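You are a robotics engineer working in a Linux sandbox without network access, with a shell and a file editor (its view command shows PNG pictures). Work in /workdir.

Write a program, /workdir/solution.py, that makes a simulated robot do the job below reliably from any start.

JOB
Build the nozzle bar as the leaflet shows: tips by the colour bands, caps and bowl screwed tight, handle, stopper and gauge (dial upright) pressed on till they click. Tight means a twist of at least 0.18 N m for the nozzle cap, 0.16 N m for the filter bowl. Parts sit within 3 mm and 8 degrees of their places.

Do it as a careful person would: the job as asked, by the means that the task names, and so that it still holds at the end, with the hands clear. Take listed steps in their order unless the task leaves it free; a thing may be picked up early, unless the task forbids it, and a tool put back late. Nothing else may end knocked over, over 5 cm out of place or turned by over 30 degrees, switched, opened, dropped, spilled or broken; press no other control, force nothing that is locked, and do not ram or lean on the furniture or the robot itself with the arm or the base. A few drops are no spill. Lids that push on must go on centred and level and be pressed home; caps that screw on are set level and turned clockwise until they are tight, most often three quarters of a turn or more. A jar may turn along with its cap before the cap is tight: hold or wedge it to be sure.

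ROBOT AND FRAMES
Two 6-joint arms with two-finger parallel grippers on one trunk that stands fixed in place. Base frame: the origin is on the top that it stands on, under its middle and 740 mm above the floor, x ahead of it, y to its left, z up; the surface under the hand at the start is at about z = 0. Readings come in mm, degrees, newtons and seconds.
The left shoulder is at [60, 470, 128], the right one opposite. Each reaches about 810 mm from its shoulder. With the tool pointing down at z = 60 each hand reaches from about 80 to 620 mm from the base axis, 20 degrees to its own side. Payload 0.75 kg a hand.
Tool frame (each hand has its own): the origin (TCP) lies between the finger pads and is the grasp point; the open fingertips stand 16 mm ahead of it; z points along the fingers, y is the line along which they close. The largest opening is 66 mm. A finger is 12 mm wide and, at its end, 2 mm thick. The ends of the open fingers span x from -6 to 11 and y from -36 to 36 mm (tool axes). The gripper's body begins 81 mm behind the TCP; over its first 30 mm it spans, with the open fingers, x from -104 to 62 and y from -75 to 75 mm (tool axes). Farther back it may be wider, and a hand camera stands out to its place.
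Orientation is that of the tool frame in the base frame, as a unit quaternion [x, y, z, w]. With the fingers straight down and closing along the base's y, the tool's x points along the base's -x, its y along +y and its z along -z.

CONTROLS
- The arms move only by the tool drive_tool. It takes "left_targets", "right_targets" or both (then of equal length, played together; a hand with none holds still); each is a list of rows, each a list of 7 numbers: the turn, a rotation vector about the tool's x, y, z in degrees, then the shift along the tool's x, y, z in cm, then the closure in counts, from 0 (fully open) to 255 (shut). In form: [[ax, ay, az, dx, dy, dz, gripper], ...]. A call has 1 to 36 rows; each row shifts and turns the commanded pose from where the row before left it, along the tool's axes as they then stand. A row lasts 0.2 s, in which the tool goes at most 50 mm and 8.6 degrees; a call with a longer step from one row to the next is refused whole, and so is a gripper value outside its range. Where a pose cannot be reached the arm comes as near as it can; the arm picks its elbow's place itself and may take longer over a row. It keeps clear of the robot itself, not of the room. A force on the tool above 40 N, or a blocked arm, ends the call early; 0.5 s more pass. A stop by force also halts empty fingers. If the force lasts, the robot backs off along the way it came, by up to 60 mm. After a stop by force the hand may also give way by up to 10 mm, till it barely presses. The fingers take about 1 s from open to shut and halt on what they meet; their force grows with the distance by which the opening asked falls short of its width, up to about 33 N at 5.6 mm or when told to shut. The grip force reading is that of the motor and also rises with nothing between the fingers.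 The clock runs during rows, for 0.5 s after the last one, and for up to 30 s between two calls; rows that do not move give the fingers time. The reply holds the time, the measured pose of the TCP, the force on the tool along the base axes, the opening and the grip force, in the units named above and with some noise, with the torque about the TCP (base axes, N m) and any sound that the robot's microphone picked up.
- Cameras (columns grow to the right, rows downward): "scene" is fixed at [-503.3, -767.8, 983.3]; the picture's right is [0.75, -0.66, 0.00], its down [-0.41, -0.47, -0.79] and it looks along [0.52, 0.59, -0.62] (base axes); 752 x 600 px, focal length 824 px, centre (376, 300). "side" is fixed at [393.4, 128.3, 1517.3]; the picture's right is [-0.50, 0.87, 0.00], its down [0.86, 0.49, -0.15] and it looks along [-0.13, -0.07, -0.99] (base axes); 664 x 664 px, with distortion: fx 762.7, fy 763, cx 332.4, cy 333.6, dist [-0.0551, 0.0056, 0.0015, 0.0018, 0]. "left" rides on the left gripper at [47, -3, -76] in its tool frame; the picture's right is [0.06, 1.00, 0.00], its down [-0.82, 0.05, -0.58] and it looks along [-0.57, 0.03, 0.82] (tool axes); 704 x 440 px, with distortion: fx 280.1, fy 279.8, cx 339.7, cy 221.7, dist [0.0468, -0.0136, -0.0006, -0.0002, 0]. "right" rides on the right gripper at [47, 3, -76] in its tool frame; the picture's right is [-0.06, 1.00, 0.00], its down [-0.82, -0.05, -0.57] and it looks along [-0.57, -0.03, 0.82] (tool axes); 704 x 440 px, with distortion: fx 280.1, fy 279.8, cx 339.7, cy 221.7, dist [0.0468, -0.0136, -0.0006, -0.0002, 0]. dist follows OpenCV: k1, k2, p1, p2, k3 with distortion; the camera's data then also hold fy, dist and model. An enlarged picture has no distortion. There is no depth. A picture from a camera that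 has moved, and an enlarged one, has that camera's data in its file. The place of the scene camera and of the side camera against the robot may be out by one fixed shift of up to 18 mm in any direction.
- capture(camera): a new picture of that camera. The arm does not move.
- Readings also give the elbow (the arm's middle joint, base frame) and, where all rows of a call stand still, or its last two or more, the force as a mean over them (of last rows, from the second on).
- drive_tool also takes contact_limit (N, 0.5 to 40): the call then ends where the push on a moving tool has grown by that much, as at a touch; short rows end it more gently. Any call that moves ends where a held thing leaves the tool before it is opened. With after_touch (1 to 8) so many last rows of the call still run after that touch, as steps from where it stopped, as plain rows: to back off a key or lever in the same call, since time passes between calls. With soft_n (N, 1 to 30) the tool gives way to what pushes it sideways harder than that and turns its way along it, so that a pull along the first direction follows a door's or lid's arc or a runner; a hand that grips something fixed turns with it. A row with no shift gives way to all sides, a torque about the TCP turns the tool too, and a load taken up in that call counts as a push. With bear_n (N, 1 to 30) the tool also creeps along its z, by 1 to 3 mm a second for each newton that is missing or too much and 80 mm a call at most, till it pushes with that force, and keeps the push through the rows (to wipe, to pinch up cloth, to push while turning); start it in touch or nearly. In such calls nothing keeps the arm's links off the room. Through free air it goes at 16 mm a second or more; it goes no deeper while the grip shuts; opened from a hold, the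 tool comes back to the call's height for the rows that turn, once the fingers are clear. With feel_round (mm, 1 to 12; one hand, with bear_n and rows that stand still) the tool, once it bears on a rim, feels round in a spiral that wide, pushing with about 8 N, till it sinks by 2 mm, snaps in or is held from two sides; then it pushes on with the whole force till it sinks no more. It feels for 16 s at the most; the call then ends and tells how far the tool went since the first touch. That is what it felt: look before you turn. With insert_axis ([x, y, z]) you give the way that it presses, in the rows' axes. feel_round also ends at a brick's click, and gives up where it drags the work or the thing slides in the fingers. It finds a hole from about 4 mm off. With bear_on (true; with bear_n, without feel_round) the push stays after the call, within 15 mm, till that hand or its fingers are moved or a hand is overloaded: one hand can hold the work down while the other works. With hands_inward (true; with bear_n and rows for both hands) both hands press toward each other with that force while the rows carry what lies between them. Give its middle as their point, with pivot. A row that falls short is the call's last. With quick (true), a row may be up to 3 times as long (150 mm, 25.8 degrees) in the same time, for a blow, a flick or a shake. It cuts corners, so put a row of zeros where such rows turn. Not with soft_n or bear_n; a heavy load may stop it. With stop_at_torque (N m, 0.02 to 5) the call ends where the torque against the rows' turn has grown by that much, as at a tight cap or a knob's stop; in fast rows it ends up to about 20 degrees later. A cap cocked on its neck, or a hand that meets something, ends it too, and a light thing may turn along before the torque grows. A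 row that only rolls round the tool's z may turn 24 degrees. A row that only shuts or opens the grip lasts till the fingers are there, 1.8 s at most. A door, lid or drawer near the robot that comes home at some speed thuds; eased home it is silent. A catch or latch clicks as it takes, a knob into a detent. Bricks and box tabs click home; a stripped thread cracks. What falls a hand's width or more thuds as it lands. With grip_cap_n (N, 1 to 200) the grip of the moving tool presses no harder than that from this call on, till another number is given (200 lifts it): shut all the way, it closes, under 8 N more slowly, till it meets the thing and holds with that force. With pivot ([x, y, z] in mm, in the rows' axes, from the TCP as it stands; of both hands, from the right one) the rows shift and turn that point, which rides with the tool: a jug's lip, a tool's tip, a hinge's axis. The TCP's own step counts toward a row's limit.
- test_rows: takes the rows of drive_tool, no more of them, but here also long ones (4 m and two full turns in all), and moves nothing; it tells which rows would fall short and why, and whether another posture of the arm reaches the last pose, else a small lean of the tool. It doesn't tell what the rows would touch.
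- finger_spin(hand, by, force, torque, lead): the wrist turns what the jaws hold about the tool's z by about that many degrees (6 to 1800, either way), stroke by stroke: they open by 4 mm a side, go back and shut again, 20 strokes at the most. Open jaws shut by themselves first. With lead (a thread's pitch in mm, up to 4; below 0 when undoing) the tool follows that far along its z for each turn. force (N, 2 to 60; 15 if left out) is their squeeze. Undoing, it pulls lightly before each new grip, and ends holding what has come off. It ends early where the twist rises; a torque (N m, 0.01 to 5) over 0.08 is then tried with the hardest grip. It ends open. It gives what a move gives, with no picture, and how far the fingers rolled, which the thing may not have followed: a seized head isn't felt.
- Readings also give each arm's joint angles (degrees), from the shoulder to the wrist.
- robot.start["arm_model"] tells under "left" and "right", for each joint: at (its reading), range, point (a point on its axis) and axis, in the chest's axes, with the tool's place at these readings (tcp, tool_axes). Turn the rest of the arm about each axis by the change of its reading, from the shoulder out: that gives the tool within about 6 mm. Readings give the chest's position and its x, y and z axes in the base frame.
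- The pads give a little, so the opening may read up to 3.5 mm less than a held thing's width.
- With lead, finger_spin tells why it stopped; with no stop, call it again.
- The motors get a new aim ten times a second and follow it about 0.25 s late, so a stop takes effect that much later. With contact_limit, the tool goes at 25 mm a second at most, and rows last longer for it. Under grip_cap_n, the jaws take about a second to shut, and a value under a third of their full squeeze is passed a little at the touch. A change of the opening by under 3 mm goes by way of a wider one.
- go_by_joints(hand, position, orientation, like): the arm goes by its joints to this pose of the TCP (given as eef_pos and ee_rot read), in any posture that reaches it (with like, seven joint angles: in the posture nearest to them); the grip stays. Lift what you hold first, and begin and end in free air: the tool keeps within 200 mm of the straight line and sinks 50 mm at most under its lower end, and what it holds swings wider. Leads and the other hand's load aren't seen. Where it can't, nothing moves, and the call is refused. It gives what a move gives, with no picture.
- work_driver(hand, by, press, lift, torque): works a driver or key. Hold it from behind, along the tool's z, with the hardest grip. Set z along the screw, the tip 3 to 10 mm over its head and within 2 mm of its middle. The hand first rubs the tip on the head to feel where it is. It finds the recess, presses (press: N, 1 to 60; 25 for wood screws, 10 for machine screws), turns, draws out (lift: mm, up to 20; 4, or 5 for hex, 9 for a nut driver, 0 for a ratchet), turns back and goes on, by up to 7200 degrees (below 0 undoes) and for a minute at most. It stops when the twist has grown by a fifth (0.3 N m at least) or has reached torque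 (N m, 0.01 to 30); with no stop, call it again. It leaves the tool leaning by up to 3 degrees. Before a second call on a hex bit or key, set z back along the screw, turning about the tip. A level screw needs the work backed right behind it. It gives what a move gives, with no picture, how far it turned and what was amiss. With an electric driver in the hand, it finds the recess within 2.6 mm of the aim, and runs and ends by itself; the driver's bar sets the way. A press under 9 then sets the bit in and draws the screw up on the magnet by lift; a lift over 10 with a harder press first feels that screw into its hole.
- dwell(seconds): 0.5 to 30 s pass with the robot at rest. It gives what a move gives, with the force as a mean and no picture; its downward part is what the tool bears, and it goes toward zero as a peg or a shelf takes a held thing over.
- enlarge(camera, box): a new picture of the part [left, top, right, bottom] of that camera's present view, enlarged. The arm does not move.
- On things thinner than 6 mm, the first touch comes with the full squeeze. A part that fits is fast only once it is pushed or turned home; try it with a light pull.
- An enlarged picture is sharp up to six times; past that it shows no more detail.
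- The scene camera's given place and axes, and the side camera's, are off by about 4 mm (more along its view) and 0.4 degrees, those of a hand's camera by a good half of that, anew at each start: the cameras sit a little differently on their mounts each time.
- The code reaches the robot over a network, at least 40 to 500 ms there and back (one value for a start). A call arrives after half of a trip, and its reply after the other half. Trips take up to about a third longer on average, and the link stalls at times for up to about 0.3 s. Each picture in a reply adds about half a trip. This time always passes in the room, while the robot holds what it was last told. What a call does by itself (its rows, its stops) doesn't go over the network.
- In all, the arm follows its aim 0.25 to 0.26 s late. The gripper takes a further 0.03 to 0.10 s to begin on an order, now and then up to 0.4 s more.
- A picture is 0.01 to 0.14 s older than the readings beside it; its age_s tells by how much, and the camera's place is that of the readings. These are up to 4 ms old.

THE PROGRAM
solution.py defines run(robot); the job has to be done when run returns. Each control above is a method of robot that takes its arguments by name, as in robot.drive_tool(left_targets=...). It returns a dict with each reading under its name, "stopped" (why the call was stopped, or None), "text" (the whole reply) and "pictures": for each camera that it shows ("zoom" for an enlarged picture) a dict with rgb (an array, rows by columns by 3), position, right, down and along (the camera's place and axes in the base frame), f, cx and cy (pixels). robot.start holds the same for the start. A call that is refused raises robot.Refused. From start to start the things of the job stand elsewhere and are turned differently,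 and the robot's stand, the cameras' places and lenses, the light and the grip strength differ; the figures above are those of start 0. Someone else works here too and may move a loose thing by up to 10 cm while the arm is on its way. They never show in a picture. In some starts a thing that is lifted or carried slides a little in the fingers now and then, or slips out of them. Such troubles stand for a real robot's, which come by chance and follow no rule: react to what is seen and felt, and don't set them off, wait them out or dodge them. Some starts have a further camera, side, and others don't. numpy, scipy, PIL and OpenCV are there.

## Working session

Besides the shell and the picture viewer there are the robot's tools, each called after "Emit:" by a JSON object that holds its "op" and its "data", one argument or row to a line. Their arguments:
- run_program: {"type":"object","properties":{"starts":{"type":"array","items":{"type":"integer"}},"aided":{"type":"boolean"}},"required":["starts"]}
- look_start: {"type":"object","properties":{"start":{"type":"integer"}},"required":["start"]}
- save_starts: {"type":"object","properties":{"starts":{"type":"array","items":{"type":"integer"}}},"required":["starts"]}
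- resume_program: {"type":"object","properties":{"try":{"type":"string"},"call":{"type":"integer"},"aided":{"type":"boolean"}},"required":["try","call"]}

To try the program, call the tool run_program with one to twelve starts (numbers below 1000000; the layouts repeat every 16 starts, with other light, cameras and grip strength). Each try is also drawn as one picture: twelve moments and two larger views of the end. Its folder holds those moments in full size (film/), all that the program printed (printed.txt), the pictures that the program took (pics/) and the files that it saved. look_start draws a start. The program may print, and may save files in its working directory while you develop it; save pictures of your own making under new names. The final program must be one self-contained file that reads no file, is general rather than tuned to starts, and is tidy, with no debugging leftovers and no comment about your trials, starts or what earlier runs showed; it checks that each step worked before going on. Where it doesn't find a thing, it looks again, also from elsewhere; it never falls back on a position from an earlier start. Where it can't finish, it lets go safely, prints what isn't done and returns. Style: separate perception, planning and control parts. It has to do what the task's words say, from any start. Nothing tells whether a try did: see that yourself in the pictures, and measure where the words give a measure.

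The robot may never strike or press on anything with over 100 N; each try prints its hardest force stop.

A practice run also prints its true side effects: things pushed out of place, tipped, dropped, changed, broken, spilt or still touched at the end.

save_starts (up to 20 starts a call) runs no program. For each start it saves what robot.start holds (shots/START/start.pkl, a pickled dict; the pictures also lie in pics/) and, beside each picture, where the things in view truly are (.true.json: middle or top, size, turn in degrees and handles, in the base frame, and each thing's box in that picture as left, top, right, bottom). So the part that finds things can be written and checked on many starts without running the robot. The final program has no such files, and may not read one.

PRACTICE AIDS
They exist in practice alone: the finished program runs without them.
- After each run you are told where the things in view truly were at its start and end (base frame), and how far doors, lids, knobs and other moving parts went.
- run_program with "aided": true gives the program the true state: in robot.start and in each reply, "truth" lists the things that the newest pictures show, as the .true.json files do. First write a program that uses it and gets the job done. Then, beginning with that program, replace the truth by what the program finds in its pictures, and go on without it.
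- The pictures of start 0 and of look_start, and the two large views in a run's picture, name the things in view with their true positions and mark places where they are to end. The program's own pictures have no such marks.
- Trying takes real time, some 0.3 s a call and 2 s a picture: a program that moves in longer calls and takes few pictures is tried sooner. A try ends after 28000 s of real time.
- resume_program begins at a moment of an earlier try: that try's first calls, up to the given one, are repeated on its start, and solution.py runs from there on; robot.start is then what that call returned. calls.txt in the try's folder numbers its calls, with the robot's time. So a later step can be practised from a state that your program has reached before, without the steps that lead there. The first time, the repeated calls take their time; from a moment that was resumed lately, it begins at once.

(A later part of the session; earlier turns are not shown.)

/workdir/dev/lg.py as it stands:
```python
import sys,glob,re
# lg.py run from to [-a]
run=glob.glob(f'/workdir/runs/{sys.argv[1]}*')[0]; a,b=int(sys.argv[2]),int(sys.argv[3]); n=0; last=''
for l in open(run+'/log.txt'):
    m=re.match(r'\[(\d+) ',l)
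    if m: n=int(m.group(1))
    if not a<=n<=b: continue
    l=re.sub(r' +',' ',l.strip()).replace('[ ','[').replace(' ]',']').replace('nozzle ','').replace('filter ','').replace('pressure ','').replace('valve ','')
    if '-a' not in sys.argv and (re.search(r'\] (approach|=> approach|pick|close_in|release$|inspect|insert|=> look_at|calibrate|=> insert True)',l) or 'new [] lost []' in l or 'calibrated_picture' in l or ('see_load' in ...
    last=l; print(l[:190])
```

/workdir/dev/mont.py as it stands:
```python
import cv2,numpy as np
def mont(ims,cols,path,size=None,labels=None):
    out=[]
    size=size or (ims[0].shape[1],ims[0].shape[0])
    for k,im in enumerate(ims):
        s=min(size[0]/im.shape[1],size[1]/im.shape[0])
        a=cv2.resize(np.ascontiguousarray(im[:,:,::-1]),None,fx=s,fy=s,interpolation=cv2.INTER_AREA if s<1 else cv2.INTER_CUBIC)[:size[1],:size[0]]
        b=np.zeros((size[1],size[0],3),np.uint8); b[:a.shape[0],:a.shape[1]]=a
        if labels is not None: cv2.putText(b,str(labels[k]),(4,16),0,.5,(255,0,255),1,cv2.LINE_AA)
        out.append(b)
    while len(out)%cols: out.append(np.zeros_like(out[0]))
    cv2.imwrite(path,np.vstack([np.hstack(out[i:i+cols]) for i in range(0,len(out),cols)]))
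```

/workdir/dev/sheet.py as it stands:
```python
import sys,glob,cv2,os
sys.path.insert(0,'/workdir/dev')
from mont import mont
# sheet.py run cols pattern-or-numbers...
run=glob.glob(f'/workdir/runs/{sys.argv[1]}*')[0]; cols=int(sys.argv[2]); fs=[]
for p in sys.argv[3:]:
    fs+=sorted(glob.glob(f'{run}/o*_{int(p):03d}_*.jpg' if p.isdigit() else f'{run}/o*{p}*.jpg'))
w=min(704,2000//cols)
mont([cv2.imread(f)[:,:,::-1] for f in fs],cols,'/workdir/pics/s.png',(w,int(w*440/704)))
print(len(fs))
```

View /workdir/pics/s.png

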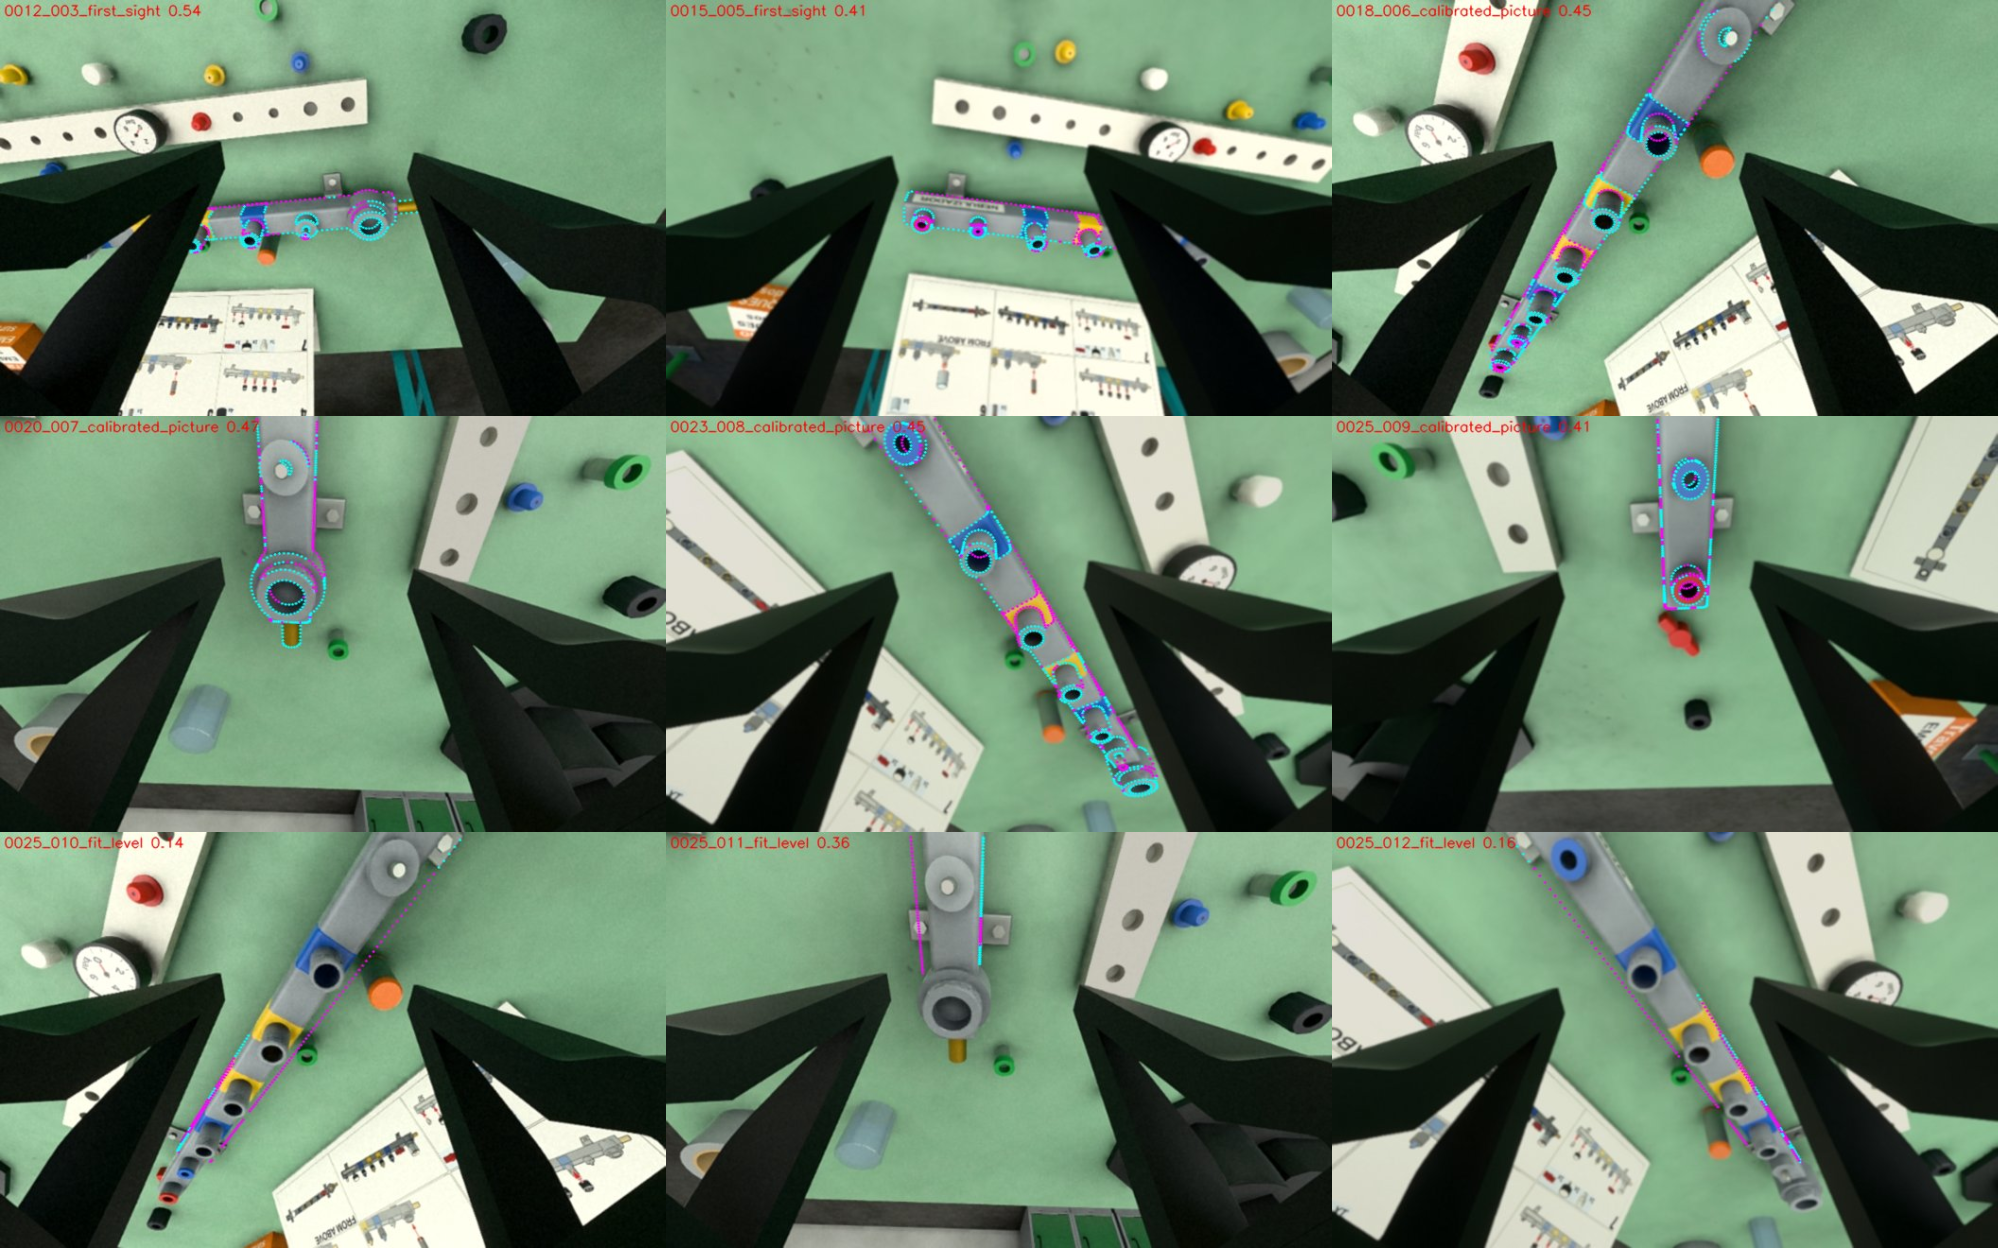

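```bash
cd /workdir; python3 dev/lg.py '023*38' 770 870 | head -110
```

```text
[770 1373] fit 414_inspect score 0.45 n 392 chg [0.4 0.2 -0.5 0.1 -0.1 -0.1]
[770 1373] fit 415_inspect score 0.30 n 291 chg [0.1 0.3 -1.4 0. 0.1 -0.]
[770 1373] fit 416_inspect score 0.35 n 295 chg [-3. 0.3 -0.7 -0.1 4. -1.2]
[770 1373] ==== ADVANCE bowl try 2
[770 1373] screw bowl
[770 1373] move left [412.2 246.3 159.5] t180.0 y177.9 None
[775 1378] fit 418_pinpoint score 0.24 n 309 chg [2.9 0.3 0.6 0.7 -0.4 0.2]
[776 1380] settle miss [-0.1 -0.4 -3.3] F [-0.1 0.6 0.6]
[777 1382] settle miss [-0.6 -0.7 -0.1] F [0.4 -0.3 0.7]
[778 1384] grip F [0.5 -1.8 6.7] z 109.6 open 48.5
[778 1384] => close_in bowl@[414.4 245.3 62.6] t0.0 y-27.7
[779 1386] settle miss [-0.7 -1.5 2.3] F [0.6 -1.1 1.4]
[780 1390] turn 150 wound 150 twist 0.04 F [0.7 -3. 1.3] [413.8 243.1 105.9] open 48.8
[782 1394] settle miss [0.5 -0.3 3.4] F [-1.9 -0.3 0.3]
[783 1397] turn 150 wound 299 twist 0.05 F [-3.6 0.7 3.2] [413.2 244.6 104.8] open 48.3
[784 1400] settle miss [0.2 -0.4 3.3] F [-1. -0.3 -0.4]
[785 1403] turn 150 wound 449 twist 0.03 F [-4.1 1.1 0.9] [413.4 244.6 103.3] open 48.5
[787 1407] settle miss [0.3 -0.7 0.6] F [1.1 -0.2 -1.2]
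[788 1412] turn 150 wound 599 twist 0.05 F [1.4 -1. 0.2] [413.5 244.2 107.3] open 48.3
[789 1414] settle miss [-0.1 -0.3 -1.9] F [2.5 -1.4 0.1]
[790 1419] turn 150 wound 748 twist 0.08 F [0.6 -1.2 -0.3] [413.4 244.6 107.8] open 48.3
[791 1422] settle miss [0.4 0.2 -2.6] F [1.6 -1.4 0.5]
[792 1425] turn 150 wound 897 twist 0.07 F [0.7 -1.7 0.6] [413.1 244.9 107.9] open 48.3
[793 1428] settle miss [-0.3 -0.3 -3.4] F [1.7 -1.5 -0.2]
[794 1432] turn 150 wound 1046 twist 0.05 F [-0.6 -1.4 1.1] [413.4 244.3 107.7] open 48.3
[796 1436] settle miss [-0. 0.1 2.4] F [-0.8 0. -0.3]
[797 1438] turn 150 wound 1067 twist -0.19 F [0.5 -0.2 0.1] [412.7 243.7 100.3] open 48.3 stopped in row 4 (left hand): the torque
[798 1439] settle miss [1.8 0.2 3.3] F [0.6 -1.2 -0.3]
[801 1444] tighten True drag 0.05 [0.34, 0.33, 0.46] wound 1073 twist 0.46 F [-0.1 -1.5 4.2] [413.2 244. 100.4] open 48.8
[804 1447] fit 419_inspect score 0.50 n 143 chg [0.4 1.5 -1.6 0.2 -0.1 0.1]
[804 1447] fit 420_inspect score 0.26 n 299 chg [0.1 -0. -5.9 0.7 -0.2 -0.]
[804 1447] fit 421_inspect score 0.31 n 303 chg [-0.7 -2.6 -0.9 -3.8 -0.2 3.8]
[804 1447] ==== ADVANCE handle try 1
[804 1447] choose_grasp G(right lean0 w22 o37 c0.3) (3.2s)
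[805 1455] move right [360.8 -402.2 70.] t180.0 y-112.3 None
[809 1460] examine 424 None moved None
handle: the handle isn't where it was
[809 1460] recover handle
[811 1464] look_at [360.1 -404.1 0.] 170
[811 1464] move right [348.9 -423.5 170.] t180.0 y-120.0 None
[814 1467] ==== ADVANCE handle try 2
[814 1467] choose_grasp G(right lean0 w22 o37 c0.0) (3.2s)
[814 1467] move right [359.3 -401.4 69.5] t179.9 y-114.8 None
[818 1474] examine 429 handle@[358.7 -403.5 -1.3] t1.3 y155.0 moved [0.4 -0.2 -0.2]
[818 1474] choose_grasp G(right lean1 w22 o37 c0.1) (3.2s)
[821 1482] fit 430_pinpoint score 0.35 n 238 chg [-0. 0.1 0. 0.9 0. 0.3]
[822 1483] settle miss [0.7 -0.1 0.1] F [-0.6 0.1 0.5]
[823 1485] settle miss [-0.2 -0.4 -0.4] F [0.5 -0.3 -0.3]
[824 1487] grip F [1.3 -0.2 4.4] z 18.9 open 20.7
[824 1487] => close_in handle@[358.7 -403.6 -1.2] t2.2 y155.3
[826 1489] fit 431_see_load score 0.35 n 255 chg [-0.3 -0.2 0.2 0.5 0.2 -0.4]
[826 1489] choose_placing P(False [150. -40. 0.] t0.0 y-135.0 c7.4) (2.2s)
[826 1489] set_down [150. -40. 0.] t0.0 y-135.0
[826 1489] move right [148.1 -38.4 86.1] t179.7 y-44.5 handle@[2.4 -0.3 20.1] t179.7 y90.5
[829 1496] fit 433_see_load score 0.26 n 258 chg [0. 0.1 0.2 0.4 0.3 0.3]
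[830 1499] settle miss [0. -1.5 0.4] F [0.5 0.6 1.1]
[833 1506] => release handle@[149.9 -38.3 0.2] t0.2 y-135.0
[833 1506] => set_down True
[833 1506] ==== ADVANCE handle try 3
[833 1506] choose_grasp G(left lean0 w22 o37 c0.1)
[834 1512] move left [151.4 -41.4 70.5] t180.0 y135.0 None
[838 1518] examine 438 handle@[150.1 -39.7 0.9] t1.0 y44.7 moved [-0. -0.1 0.3]
[838 1518] choose_grasp G(left lean1 w22 o37 c0.1)
[841 1523] fit 439_pinpoint score 0.28 n 235 chg [-0.1 0.1 -0.2 0.4 -0. -0.2]
[842 1524] settle miss [-0.4 0. -0.3] F [-0.2 -0.2 1.4]
[843 1526] settle miss [-0.4 -0.4 -0.4] F [-0.2 -0.7 1.2]
[844 1528] grip F [0.7 0.3 4.7] z 19.9 open 20.7
[844 1528] => close_in handle@[150. -39.7 0.6] t1.5 y44.5
[846 1530] fit 440_see_load score 0.27 n 255 chg [-0.1 -0.3 -0.1 0.8 0.1 0.5]
[846 1530] choose_placing P(True [415.5 169.9 67.] t0.0 y1.5 c0.4)
[846 1530] move left [415.6 169.4 116.] t178.2 y90.6 handle@[1.2 -0.1 19.4] t178.2 y89.1
[848 1535] fit 442_see_load score 0.26 n 261 chg [-0.1 -0. 0.1 -0.4 0.3 -0.1]
[848 1535] fit 444_sight_socket score 0.37 n 136 chg [-1.5 -0.7 -0. -0. 0.1 -0.1]
[854 1542] settle miss [1.1 0.1 1.6] F [-2. 2.3 -0.1]
[855 1542] fit 445_see_load score 0.26 n 259 chg [-0. 0. 0. -0.1 0.2 -0.1]
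[855 1542] fit 447_sight_socket score 0.37 n 175 chg [-1.5 -1.4 0.1 -0.2 0.2 -0.1]
[857 1545] settle miss [0.1 0.1 1.4] F [0.1 -0.4 -0.1]
[860 1549] fit 448_see_load score 0.22 n 259 chg [-0. 0. 0.1 -0. -0.1 0.1]
[860 1549] fit 450_sight_socket score 0.37 n 221 chg [-1.3 -1.7 0.3 -0.3 0.3 -0.1]
[860 1549] press left
[861 1551] shift F [-2. 1.8 13.] z 82.7 open 20.9
[862 1553] shift F [-4. 3.3 17.3] z 82.6 open 20.9
[863 1554] shift F [-4.6 3.7 19.4] z 82.6 open 20.9
[864 1556] shift F [-7. 5.6 24.6] z 82.6 open 20.9
[865 1557] shift F [-9.7 9.3 31.4] z 82.5 open 20.9
[866 1559] shift F [-2.4 2.3 9.6] z 82.8 open 20.7
[866 1559] => press False
[868 1563] => release handle@[415.3 168.4 63.6] t0.3 y1.6
[869 1563] fit 451_inspect score 0.44 n 230 chg [-0.8 -1.3 0.6 -0.2 0.2 -0.]
[869 1563] fit 452_inspect score 0.35 n 233 chg [0.6 0.1 -3.2 0.8 -0.2 2.3]
[869 1563] fit 453_inspect score 0.35 n 233 chg [0.2 0.7 -0.3 1.2 -0.1 2.2]
[869 1563] ==== ADVANCE handle try 4
[869 1563] press_home handle
[869 1563] move left [416.2 168.1 134.] t180.0 y93.8 None
```

```bash
cd /workdir; python3 dev/lg.py '023*38' 870 1040 | grep -v 'settle\|fit .*inspect' | cut -c1-150 | head -120; cat runs/023_start38/printed.txt | tail -30; sed -n 855,865p runs/023_start38/calls.txt | cut -c1-250
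```

```text
[875 1570] fit 455_pinpoint score 0.36 n 241 chg [-0.6 -1.4 0.6 -0.2 -0.1 0.2]
[877 1574] grip F [1.1 0.1 5.4] z 83.3 open 20.7 heard: snap
[877 1574] => close_in handle@[415.6 168.7 64.1] t0.0 y4.0
[877 1574] press left
[878 1575] shift F [-1.2 0.9 10.1] z 83.3 open 20.7
[879 1577] shift F [-2.5 2.9 13.] z 83.1 open 20.7
[880 1578] shift F [-4.8 4.7 17.3] z 83.0 open 20.7
[881 1580] shift F [-7.2 5.7 20.1] z 82.5 open 20.7
[882 1582] shift F [-7.9 7.6 26.] z 82.5 open 20.7
[883 1583] shift F [-8.9 7.7 29.8] z 82.4 open 20.9
[884 1585] shift F [-9.9 10.2 35.] z 82.3 open 20.9
[885 1587] shift F [-4. 3.1 6.7] z 82.8 open 20.7
[885 1587] => press False
[887 1590] => release handle@[415.2 168.3 63.5] t0.5 y4.0
handle: the handle hasn't clicked
[888 1590] recover handle
[890 1594] ==== ADVANCE handle try 5
[890 1594] press_home handle
[890 1594] move left [415.7 168. 133.6] t180.0 y94.2 None
[896 1600] fit 460_pinpoint score 0.34 n 244 chg [-0.5 -1.3 1.7 -0.3 -0. -0.1]
[898 1604] grip F [0.6 1.4 4.5] z 85.4 open 20.9
[898 1604] => close_in handle@[415.2 168.7 64.7] t0.0 y4.1
[898 1604] press left
[899 1606] shift F [-0.4 0.7 10.3] z 85.3 open 20.9
[900 1607] shift F [-2.7 3.2 12.6] z 85.2 open 20.9
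[901 1609] shift F [-3.1 2.9 15.] z 84.8 open 20.7
[902 1610] shift F [-6.1 5.7 19.] z 84.6 open 20.7
[903 1612] shift F [-7.5 5.7 20.9] z 82.7 open 20.7
[904 1614] shift F [-9.1 7.2 27.6] z 82.4 open 20.7
[905 1615] shift F [-9.7 9.5 33.2] z 82.3 open 20.7
[906 1617] shift F [-1.1 -0.4 3.6] z 82.7 open 20.7
[906 1617] => press False
[908 1620] => release handle@[415.2 167.9 62.1] t0.3 y4.2
handle: the handle hasn't clicked
[909 1620] recover handle
[911 1624] ==== ADVANCE handle try 6
[911 1624] press_home handle
[911 1624] move left [415.7 168.1 134.4] t180.0 y94.3 None
[917 1630] fit 465_pinpoint score 0.35 n 234 chg [-0.6 -1.3 -0.4 0.7 0.1 -0.2]
[920 1635] grip F [-0.6 0.2 4.] z 83.9 open 20.7
[920 1635] => close_in handle@[415. 168.8 63.4] t0.0 y4.2
[920 1635] press left
[921 1637] shift F [-1.9 1.7 9.4] z 83.9 open 20.7
[922 1638] shift F [-3.3 3.9 14.7] z 83.7 open 20.7
[923 1640] shift F [-3.8 4.2 16.3] z 83.7 open 20.7
[924 1642] shift F [-7.2 6. 20.7] z 83.2 open 20.7
[925 1643] shift F [-9.2 8. 25.3] z 82.6 open 20.9
[926 1645] shift F [-10.4 8.6 31.2] z 82.5 open 20.9
[927 1647] shift F [-0.6 1.2 4.8] z 82.9 open 20.7
[927 1647] => press False
[929 1650] => release handle@[415.2 168.3 62.3] t0.6 y4.2
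handle: the handle hasn't clicked
[930 1650] recover handle
[932 1654] ==== ADVANCE handle try 7
[932 1654] press_home handle
[932 1654] move left [415.7 168.1 133.7] t180.0 y94.3 None
[938 1659] fit 470_pinpoint score 0.37 n 228 chg [-0.6 -1.1 0.2 0.6 -0. -0.3]
[944 1668] grip F [1.7 -1.2 0.4] z 84.6 open 20.7
[944 1668] => close_in handle@[415.1 169. 63.4] t0.0 y4.0
[944 1668] press left
[945 1669] shift F [0.4 1.2 2.9] z 84.5 open 20.7
[946 1671] shift F [-2.3 2.8 6.3] z 84.4 open 20.7
[947 1672] shift F [-3.6 4.1 8.9] z 84.4 open 20.7
[948 1674] shift F [-5.3 5.1 12.8] z 84.2 open 20.7
[949 1676] shift F [-7.4 6.1 15.6] z 84.0 open 20.9
[950 1677] shift F [-9.4 8.9 18.4] z 83.9 open 20.9
[951 1679] shift F [-10.3 9.6 22.5] z 82.9 open 20.9
[952 1680] shift F [-12. 11.4 28.5] z 82.8 open 20.9
[953 1682] shift F [-15.3 13.4 32.4] z 82.8 open 20.9
[954 1684] shift F [-1.8 1.3 0.3] z 85.1 open 20.9 heard: pop
[954 1684] => press False
[956 1687] => release handle@[415. 168.3 63.9] t1.1 y4.2
handle: the handle hasn't clicked
[957 1687] recover handle
[959 1691] ==== ADVANCE handle try 8
[959 1691] press_home handle
[959 1691] move left [415.4 168.1 135.] t180.0 y94.6 None
[965 1697] fit 475_pinpoint score 0.34 n 236 chg [-0.6 -1.2 0.3 0.4 0. 0.1]
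[968 1702] grip F [0.7 -0.9 2.2] z 83.5 open 20.7 heard: pop
[968 1702] => close_in handle@[414.7 168.8 64.8] t0.0 y4.6
[968 1702] press left
[969 1704] shift F [0.2 -0.5 7.1] z 82.8 open 20.7
[970 1705] shift F [-0.9 2.1 14.] z 82.7 open 20.7
[971 1707] shift F [-2.2 2.2 15.8] z 82.8 open 20.7
[972 1708] shift F [-2.6 4.4 18.7] z 82.7 open 20.7
[973 1710] shift F [-5.6 6.4 23.6] z 82.6 open 20.7
[974 1711] shift F [-8.8 8.1 30.2] z 82.5 open 20.9
[975 1713] shift F [-0.5 0.3 4.] z 82.7 open 20.7
[975 1713] => press False
[977 1717] => release handle@[414.6 168.8 64.1] t0.6 y4.7
handle: the handle hasn't clicked
[978 1717] recover handle
[980 1720] ==== ADVANCE handle try 9
[980 1720] choose_grasp G(left lean1 w22 o37 c0.1)
[980 1720] move left [415.3 168.2 134.3] t180.0 y97.2 None
[983 1723] choose_grasp G(left lean1 w22 o37 c0.1)
[986 1726] fit 480_pinpoint score 0.36 n 234 chg [-0.2 -0.9 -0.5 0.3 0.1 -0.]
[992 1735] grip F [2.1 -2.6 -0.1] z 85.0 open 20.7
[992 1735] => close_in handle@[414.9 169.4 63.3] t0.0 y7.2
[994 1737] fit 481_see_load score 0.24 n 249 chg [-0.1 -0.9 0.4 1.2 0.1 -0.2]
[994 1737] choose_placing P(True [415.5 169.9 67.] t0.0 y1.5 c0.1)
[994 1737] move left [415.6 169. 117.7] t177.5 y91.8 handle@[1.9 -0.1 21.1] t177.5 y90.3
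[996 1739] fit 483_see_load score 0.25 n 249 chg [-0. 0. 0.1 0.2 0.1 -0.3]
[996 1739] fit 485_sight_socket score 0.43 n 128 chg [-0.4 -1.4 1.1 -0.3 0. -0.1]
[1003 1747] fit 486_see_load score 0.26 n 249 chg [0. -0. -0. 0.1 0. 0.1]
[1003 1747] fit 488_sight_socket score 0.39 n 177 chg [-0.9 -1.4 0.3 -0.2 0.2 -0.1]
[1012 1758] fit 489_see_load score 0.24 n 250 chg [-0. 0.1 0.1 0.1 0. 0.2]
[1012 1758] fit 491_sight_socket score 0.41 n 176 chg [-1.5 -1.6 0. -0.2 0.2 -0.2]
[1013 1761] => insert False
[1013 1761] choose_placing P(True [415.5 169.9 67.] t0.0 y1.5 c0.1)
[1013 1761] move left [415.6 169.1 117.6] t177.1 y91.8 handle@[1.9 -0.1 21.] t177.1 y90.3
[1015 1762] fit 492_see_load score 0.26 n 250 chg [-0. 0. 0. 0.2 0. -0.2]
[1015 1762] fit 494_sight_socket score 0.43 n 136 chg [-0.9 -1.4 0.8 -0.2 0. -0.1]
[1018 1765] fit 495_see_load score 0.27 n 249 chg [-0. -0. -0.1 -0.1 0. 0.]
[1018 1765] fit 497_sight_socket score 0.39 n 176 chg [-0.9 -1.5 0.2 -0.2 0.1 -0.2]
[1021 1770] fit 498_see_load score 0.23 n 249 chg [-0. 0. 0.1 0. -0. -0.1]
[1021 1770] fit 500_sight_socket score 0.36 n 213 chg [-1.3 -1.5 0.7 -0.3 0.1 -0.2]
[1021 1770] press left
[1022 1772] shift F [1.3 0.2 6.] z 84.3 open 20.7 heard: snap
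[1023 1774] shift F [0.7 0.5 1.7] z 84.3 open 20.7 heard: snap
03:44:29 real 2597 cpu 216 {'drive_tool': '1078 1914s sim 3038', 'enlarge': '165 192s sim 0', 'capture': '247 264s sim 0'} blue tip 1: the fingers haven't got the blue tip as they should | yellow tip 2: the fingers haven't got the yellow tip as they should | yellow tip 2: the fingers haven't got the yellow tip as they should | yellow tip 2: the fingers haven't got the yellow tip as they should | valve handle: the valve handle isn't where it was | valve handle: the valve handle hasn't clicked | valve handle: the valve handle hasn't clicked | valve handle: the valve handle hasn't clicked | valve handle: the valve handle hasn't clicked | valve handle: the valve handle hasn't clicked | stopper: the stopper isn't where it was | stopper: the stopper isn't where it was | stopper: the stopper isn't where it was | stopper: no stopper is to be found | stopper: the stopper isn't where it was | stopper: the stopper isn't where it was | stopper: no stopper is to be found | Not done: stopper
855 1542.7 s enlarge
856 1544.3 s drive_tool
857 1545.4 s drive_tool
858 1547.4 s drive_tool
859 1548.8 s drive_tool
860 1549.0 s enlarge
861 1551.0 s drive_tool
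862 1552.6 s drive_tool
863 1554.1 s drive_tool
864 1555.7 s drive_tool
865 1557.3 s drive_tool
```

```bash
cd /workdir; python3 dev/lg.py '023*38' 1026 1062 | grep -v 'settle\|fit .*inspect' | cut -c1-170 | head -40; grep -n "examine.*" runs/023_start38/log.txt | tail -9 | cut -c1-140; python3 dev/lg.py '023*41' 665 790 | grep -v 'settle' | cut -c1-150 | head -90
```

```text
[1026 1777] ==== ADVANCE stopper try 1
[1026 1777] choose_grasp G(right lean37 w19 o34 c6.3) (1.5s)
[1027 1784] move right [193.3 -53.8 48.3] t128.0 y-178.8 None
[1031 1790] examine 506 None moved None
stopper: the stopper isn't where it was
[1031 1790] recover stopper
[1033 1795] look_at [248.1 -52.6 0.] 170
[1033 1795] move right [236.9 -33.1 170.] t180.0 y120.0 None
[1036 1801] stock 508 0.5s 4 new ['stopper@[261.7 -56.2 9.4] t92.5 y1.3'] lost []
[1036 1801] ==== ADVANCE stopper try 2
[1036 1801] choose_grasp G(right lean41 w19 o34 c5.9) (1.6s)
[1036 1801] move right [192.9 -59. 47.6] t128.0 y-177.7 None
[1039 1810] stock 510 0.7s 5 new ['stopper@[295.3 -53.8 6.] t0.0 y1.3'] lost []
[1040 1810] examine 511 None moved None
stopper: the stopper isn't where it was
[1040 1810] recover stopper
[1042 1815] look_at [247.7 -56.8 0.] 170
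[1042 1815] move right [236.4 -37.3 170.] t180.0 y120.0 None
[1045 1821] stock 513 0.5s 3 new [] lost ['stopper@[295.3 -53.8 6.] t0.0 y1.3']
[1045 1821] ==== ADVANCE stopper try 3
[1045 1821] choose_grasp None
[1045 1821] move right [-0.9 -96. 75.2] t150.0 y-152.3 None
[1048 1828] examine 516 None moved None
stopper: the stopper isn't where it was
[1048 1828] recover stopper
[1049 1831] look_at [-9.9 -59.9 0.] 170
[1049 1831] move right [-20.2 -114. 162.4] t165.0 y-150.6 None
[1051 1833] ==== ADVANCE stopper try 4
[1051 1833] look_at [130. -200. 0.] 200 None
[1051 1833] move right [100. -200. 200.] t180.0 y180.0 None
[1053 1837] look_at [130. 200. 0.] 200 None
[1054 1841] move left [115. 226. 200.] t180.0 y120.0 None
[1057 1846] look_at [330. -200. 0.] 200 None
[1058 1851] move right [304. -215. 200.] t180.0 y-150.0 None
[1060 1854] look_at [330. 200. 0.] 200 None
[1061 1857] move left [304. 215. 200.] t180.0 y150.0 None
1108:[818 1474]   examine 429 valve handle@[ 358.7 -403.5   -1.3] t1.3 y155.0 moved [ 0.4 -0.2 -0.2] 
1137:[838 1518]   examine 438 valve handle@[150.1 -39.7   0.9] t1.0 y44.7 moved [-0.  -0.1  0.3] 
1397:[1031 1790]   examine 506 None moved None 
1412:[1040 1810]   examine 511 None moved None 
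1427:[1048 1828]   examine 516 None moved None 
1815:[1257 2442]   examine 669 None moved None 
1830:[1266 2462]   examine 674 None moved None 
2202:[1458 2985]   examine 827 pressure gauge@[207.5  60.    0.5] t0.2 y101.5 moved [ 0.1 -0.2  0.2] True
2207:[1461 2990]   examine 830 pressure gauge@[207.3  60.1   0.5] t0.2 y101.5 moved [-0.2  0.1  0. ] True
[669 1049] => release handle@[168.9 39.7 0.9] t0.2 y89.9
[669 1049] => set_down True
[669 1049] ==== ADVANCE handle try 2
[669 1049] choose_grasp G(left lean0 w22 o37 c0.3)
[670 1054] move left [172. 40. 70.5] t180.0 y180.0 None
[674 1060] examine 343 None moved None
handle: the handle isn't where it was
[674 1060] recover handle
[676 1064] look_at [170. 40. 0.] 170
[676 1064] move left [147.5 40. 170.] t180.0 y180.0 None
[679 1067] stock 345 0.5s 4 new ['handle@[167.6 42.6 -0.1] t0.1 y90.7'] lost []
[679 1067] ==== ADVANCE handle try 3
[679 1067] choose_grasp G(left lean0 w22 o37 c0.2)
[679 1067] move left [169.6 42.6 70.4] t180.0 y-179.3 None
[683 1071] examine 348 handle@[168.4 41.4 -1.] t1.0 y90.6 moved [-0.2 -0.1 0.2]
[683 1071] choose_grasp G(left lean3 w22 o37 c0.4)
[686 1075] fit 349_pinpoint score 0.28 n 233 chg [-0.1 0.1 -0.1 0.3 -0. 0.1]
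[695 1085] grip F [1. -1.2 -0.2] z 19.7 open 20.8
[695 1085] => close_in handle@[168.3 41.3 -1.1] t1.3 y90.7
[697 1087] fit 350_see_load score 0.29 n 259 chg [0. -0.2 -0. 0.2 -0.1 0.2]
[697 1087] choose_placing P(True [365. 260. 67.] t0.0 y180.0 c0.4)
[697 1087] move left [365. 263.7 117.4] t176.8 y-90.4 handle@[4.9 0. 20.7] t176.8 y89.6
[699 1092] fit 352_see_load score 0.24 n 259 chg [0. 0. -0. 0.6 -0.1 -0.1]
[699 1092] fit 354_sight_socket score 0.26 n 202 chg [0.1 -3.1 1.5 -0.4 -0.1 0.1]
[703 1095] fit 355_see_load score 0.25 n 258 chg [-0. 0.1 0. 0.1 -0.1 -0.]
[703 1095] fit 357_sight_socket score 0.26 n 210 chg [0.2 -3.7 1.6 -0.4 -0.1 0.]
[709 1102] fit 358_see_load score 0.16 n 252 chg [-0.3 -0.2 0.2 0.1 0. 0.7]
[709 1102] fit 360_sight_socket score 0.24 n 214 chg [0.2 1. 0.1 0.1 0.1 0.1]
[710 1104] => insert False
[710 1104] choose_placing P(True [365. 260. 67.] t0.0 y180.0 c0.2)
[710 1104] move left [364.7 263.3 117.2] t176.0 y-91.0 handle@[4.7 -0.2 20.4] t176.0 y89.0
[712 1105] fit 361_see_load score 0.17 n 252 chg [-0.1 -0. 0. -0.2 0.1 -0.]
[712 1105] fit 363_sight_socket score 0.23 n 204 chg [0.2 -2.6 1.3 -0.3 -0. 0.1]
[714 1106] fit 364_see_load score 0.17 n 253 chg [-0. -0. -0. -0.1 0.1 0.1]
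[714 1106] fit 366_sight_socket score 0.24 n 205 chg [0.1 -3.8 2. -0.5 -0.2 0.]
[721 1114] fit 367_see_load score 0.15 n 252 chg [-0. -0.5 -0.3 0.1 0.1 0.2]
[721 1114] fit 369_sight_socket score 0.26 n 224 chg [-0.1 -3.6 1.2 -0.4 -0.2 -0.1]
[721 1114] press left
[722 1115] shift F [-4. 0.5 15.4] z 91.0 open 20.8
[723 1117] shift F [-3.9 -0.8 18.1] z 87.2 open 20.0
[724 1118] shift F [-2.6 -2.5 17.2] z 85.3 open 20.0
[725 1119] shift F [-1.6 -4.9 20.9] z 83.5 open 20.0
[726 1121] shift F [-3.1 -2.6 30.1] z 83.5 open 20.0
[727 1122] shift F [2.6 -6.8 5.3] z 84.4 open 20.0
[727 1122] => press False
[729 1125] => release handle@[367.2 248.3 63.5] t2.7 y179.7
[730 1125] fit 370_inspect score 0.24 n 338 chg [-0.1 0.8 0.4 0.1 0.1 0.]
[730 1125] fit 371_inspect score 0.00 n 224 chg [0. -0. 0.1 -0. 0. -0.]
[730 1125] fit 372_inspect score 0.00 n 230 chg [-0. 0. -0.1 -0. 0.1 0.]
handle: the handle isn't in its socket
[730 1125] recover handle
[732 1128] look_at [367. 248.7 0.] 170
[732 1128] move left [278.9 285.4 142.5] t150.0 y-147.0 None
[735 1133] stock 374 0.5s 4 new ['handle@[306. 335.2 -0.7] t0.1 y82.1'] lost []
[735 1133] ==== ADVANCE handle try 4
[735 1133] choose_grasp G(left lean24 w22 o37 c3.2)
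[735 1133] move left [283. 338.3 65.3] t156.0 y172.0 None
[739 1138] examine 377 handle@[306.3 334.9 17.] t179.4 y-98.4 moved [-0.9 0.1 1.]
[739 1138] choose_grasp None (6.2s)
handle: no way to grip the handle
[739 1138] recover handle
[741 1149] look_at [306. 335.2 0.] 170
[741 1149] move left [283.5 335.2 170.] t180.0 y180.0 None
[744 1152] stock 379 0.6s 4 new ['handle@[304.5 334.2 -0.1] t0.1 y81.0'] lost []
[744 1152] ==== ADVANCE handle try 5
[744 1152] choose_grasp G(left lean24 w22 o37 c3.2)
[744 1152] move left [281.6 337.9 65.9] t156.0 y171.0 None
[748 1157] examine 382 handle@[306.3 335. 17.] t178.9 y-98.6 moved [-0.7 0.1 1.1]
[748 1157] choose_grasp None (6.2s)
handle: no way to grip the handle
[748 1157] recover handle
[750 1167] look_at [304.5 334.2 0.] 170
[750 1167] move left [282. 334.2 170.] t180.0 y180.0 None
[753 1170] stock 384 0.5s 4 new ['handle@[304.4 334.2 -0.1] t0.1 y81.1'] lost []
[753 1170] ==== ADVANCE handle try 6
[753 1170] choose_grasp G(left lean24 w22 o37 c3.2)
[753 1170] move left [281.6 337.9 65.9] t156.0 y171.1 None
[757 1175] examine 387 handle@[306.3 335.4 17.] t178.8 y-98.4 moved [-0.5 0.1 0.8]
[757 1175] choose_grasp None (6.2s)
handle: no way to grip the handle
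[757 1175] recover handle
[759 1186] look_at [304.4 334.2 0.] 170
[759 1186] move left [281.9 334.2 170.] t180.0 y180.0 None
[762 1189] stock 389 0.6s 4 new ['handle@[304.6 334.2 -0.1] t0.1 y80.9'] lost []
[762 1189] ==== ADVANCE handle try 7
[762 1189] choose_grasp G(left lean24 w22 o37 c3.2)
[762 1189] move left [281.7 338. 65.9] t156.0 y171.0 None
[766 1194] examine 392 handle@[306.2 335.2 16.9] t179.0 y-98.4 moved [-0.7 0.2 1.]
[766 1194] choose_grasp None (6.9s)
handle: no way to grip the handle
```

```bash
cd /workdir; python3 dev/sheet.py '023*41' 3 343 350 355 357 358 360 367 369 377; cp pics/s.png pics/s1.png; python3 dev/sheet.py '023*38' 3 424 505 506 508 511 510
```

```text
9
6
```

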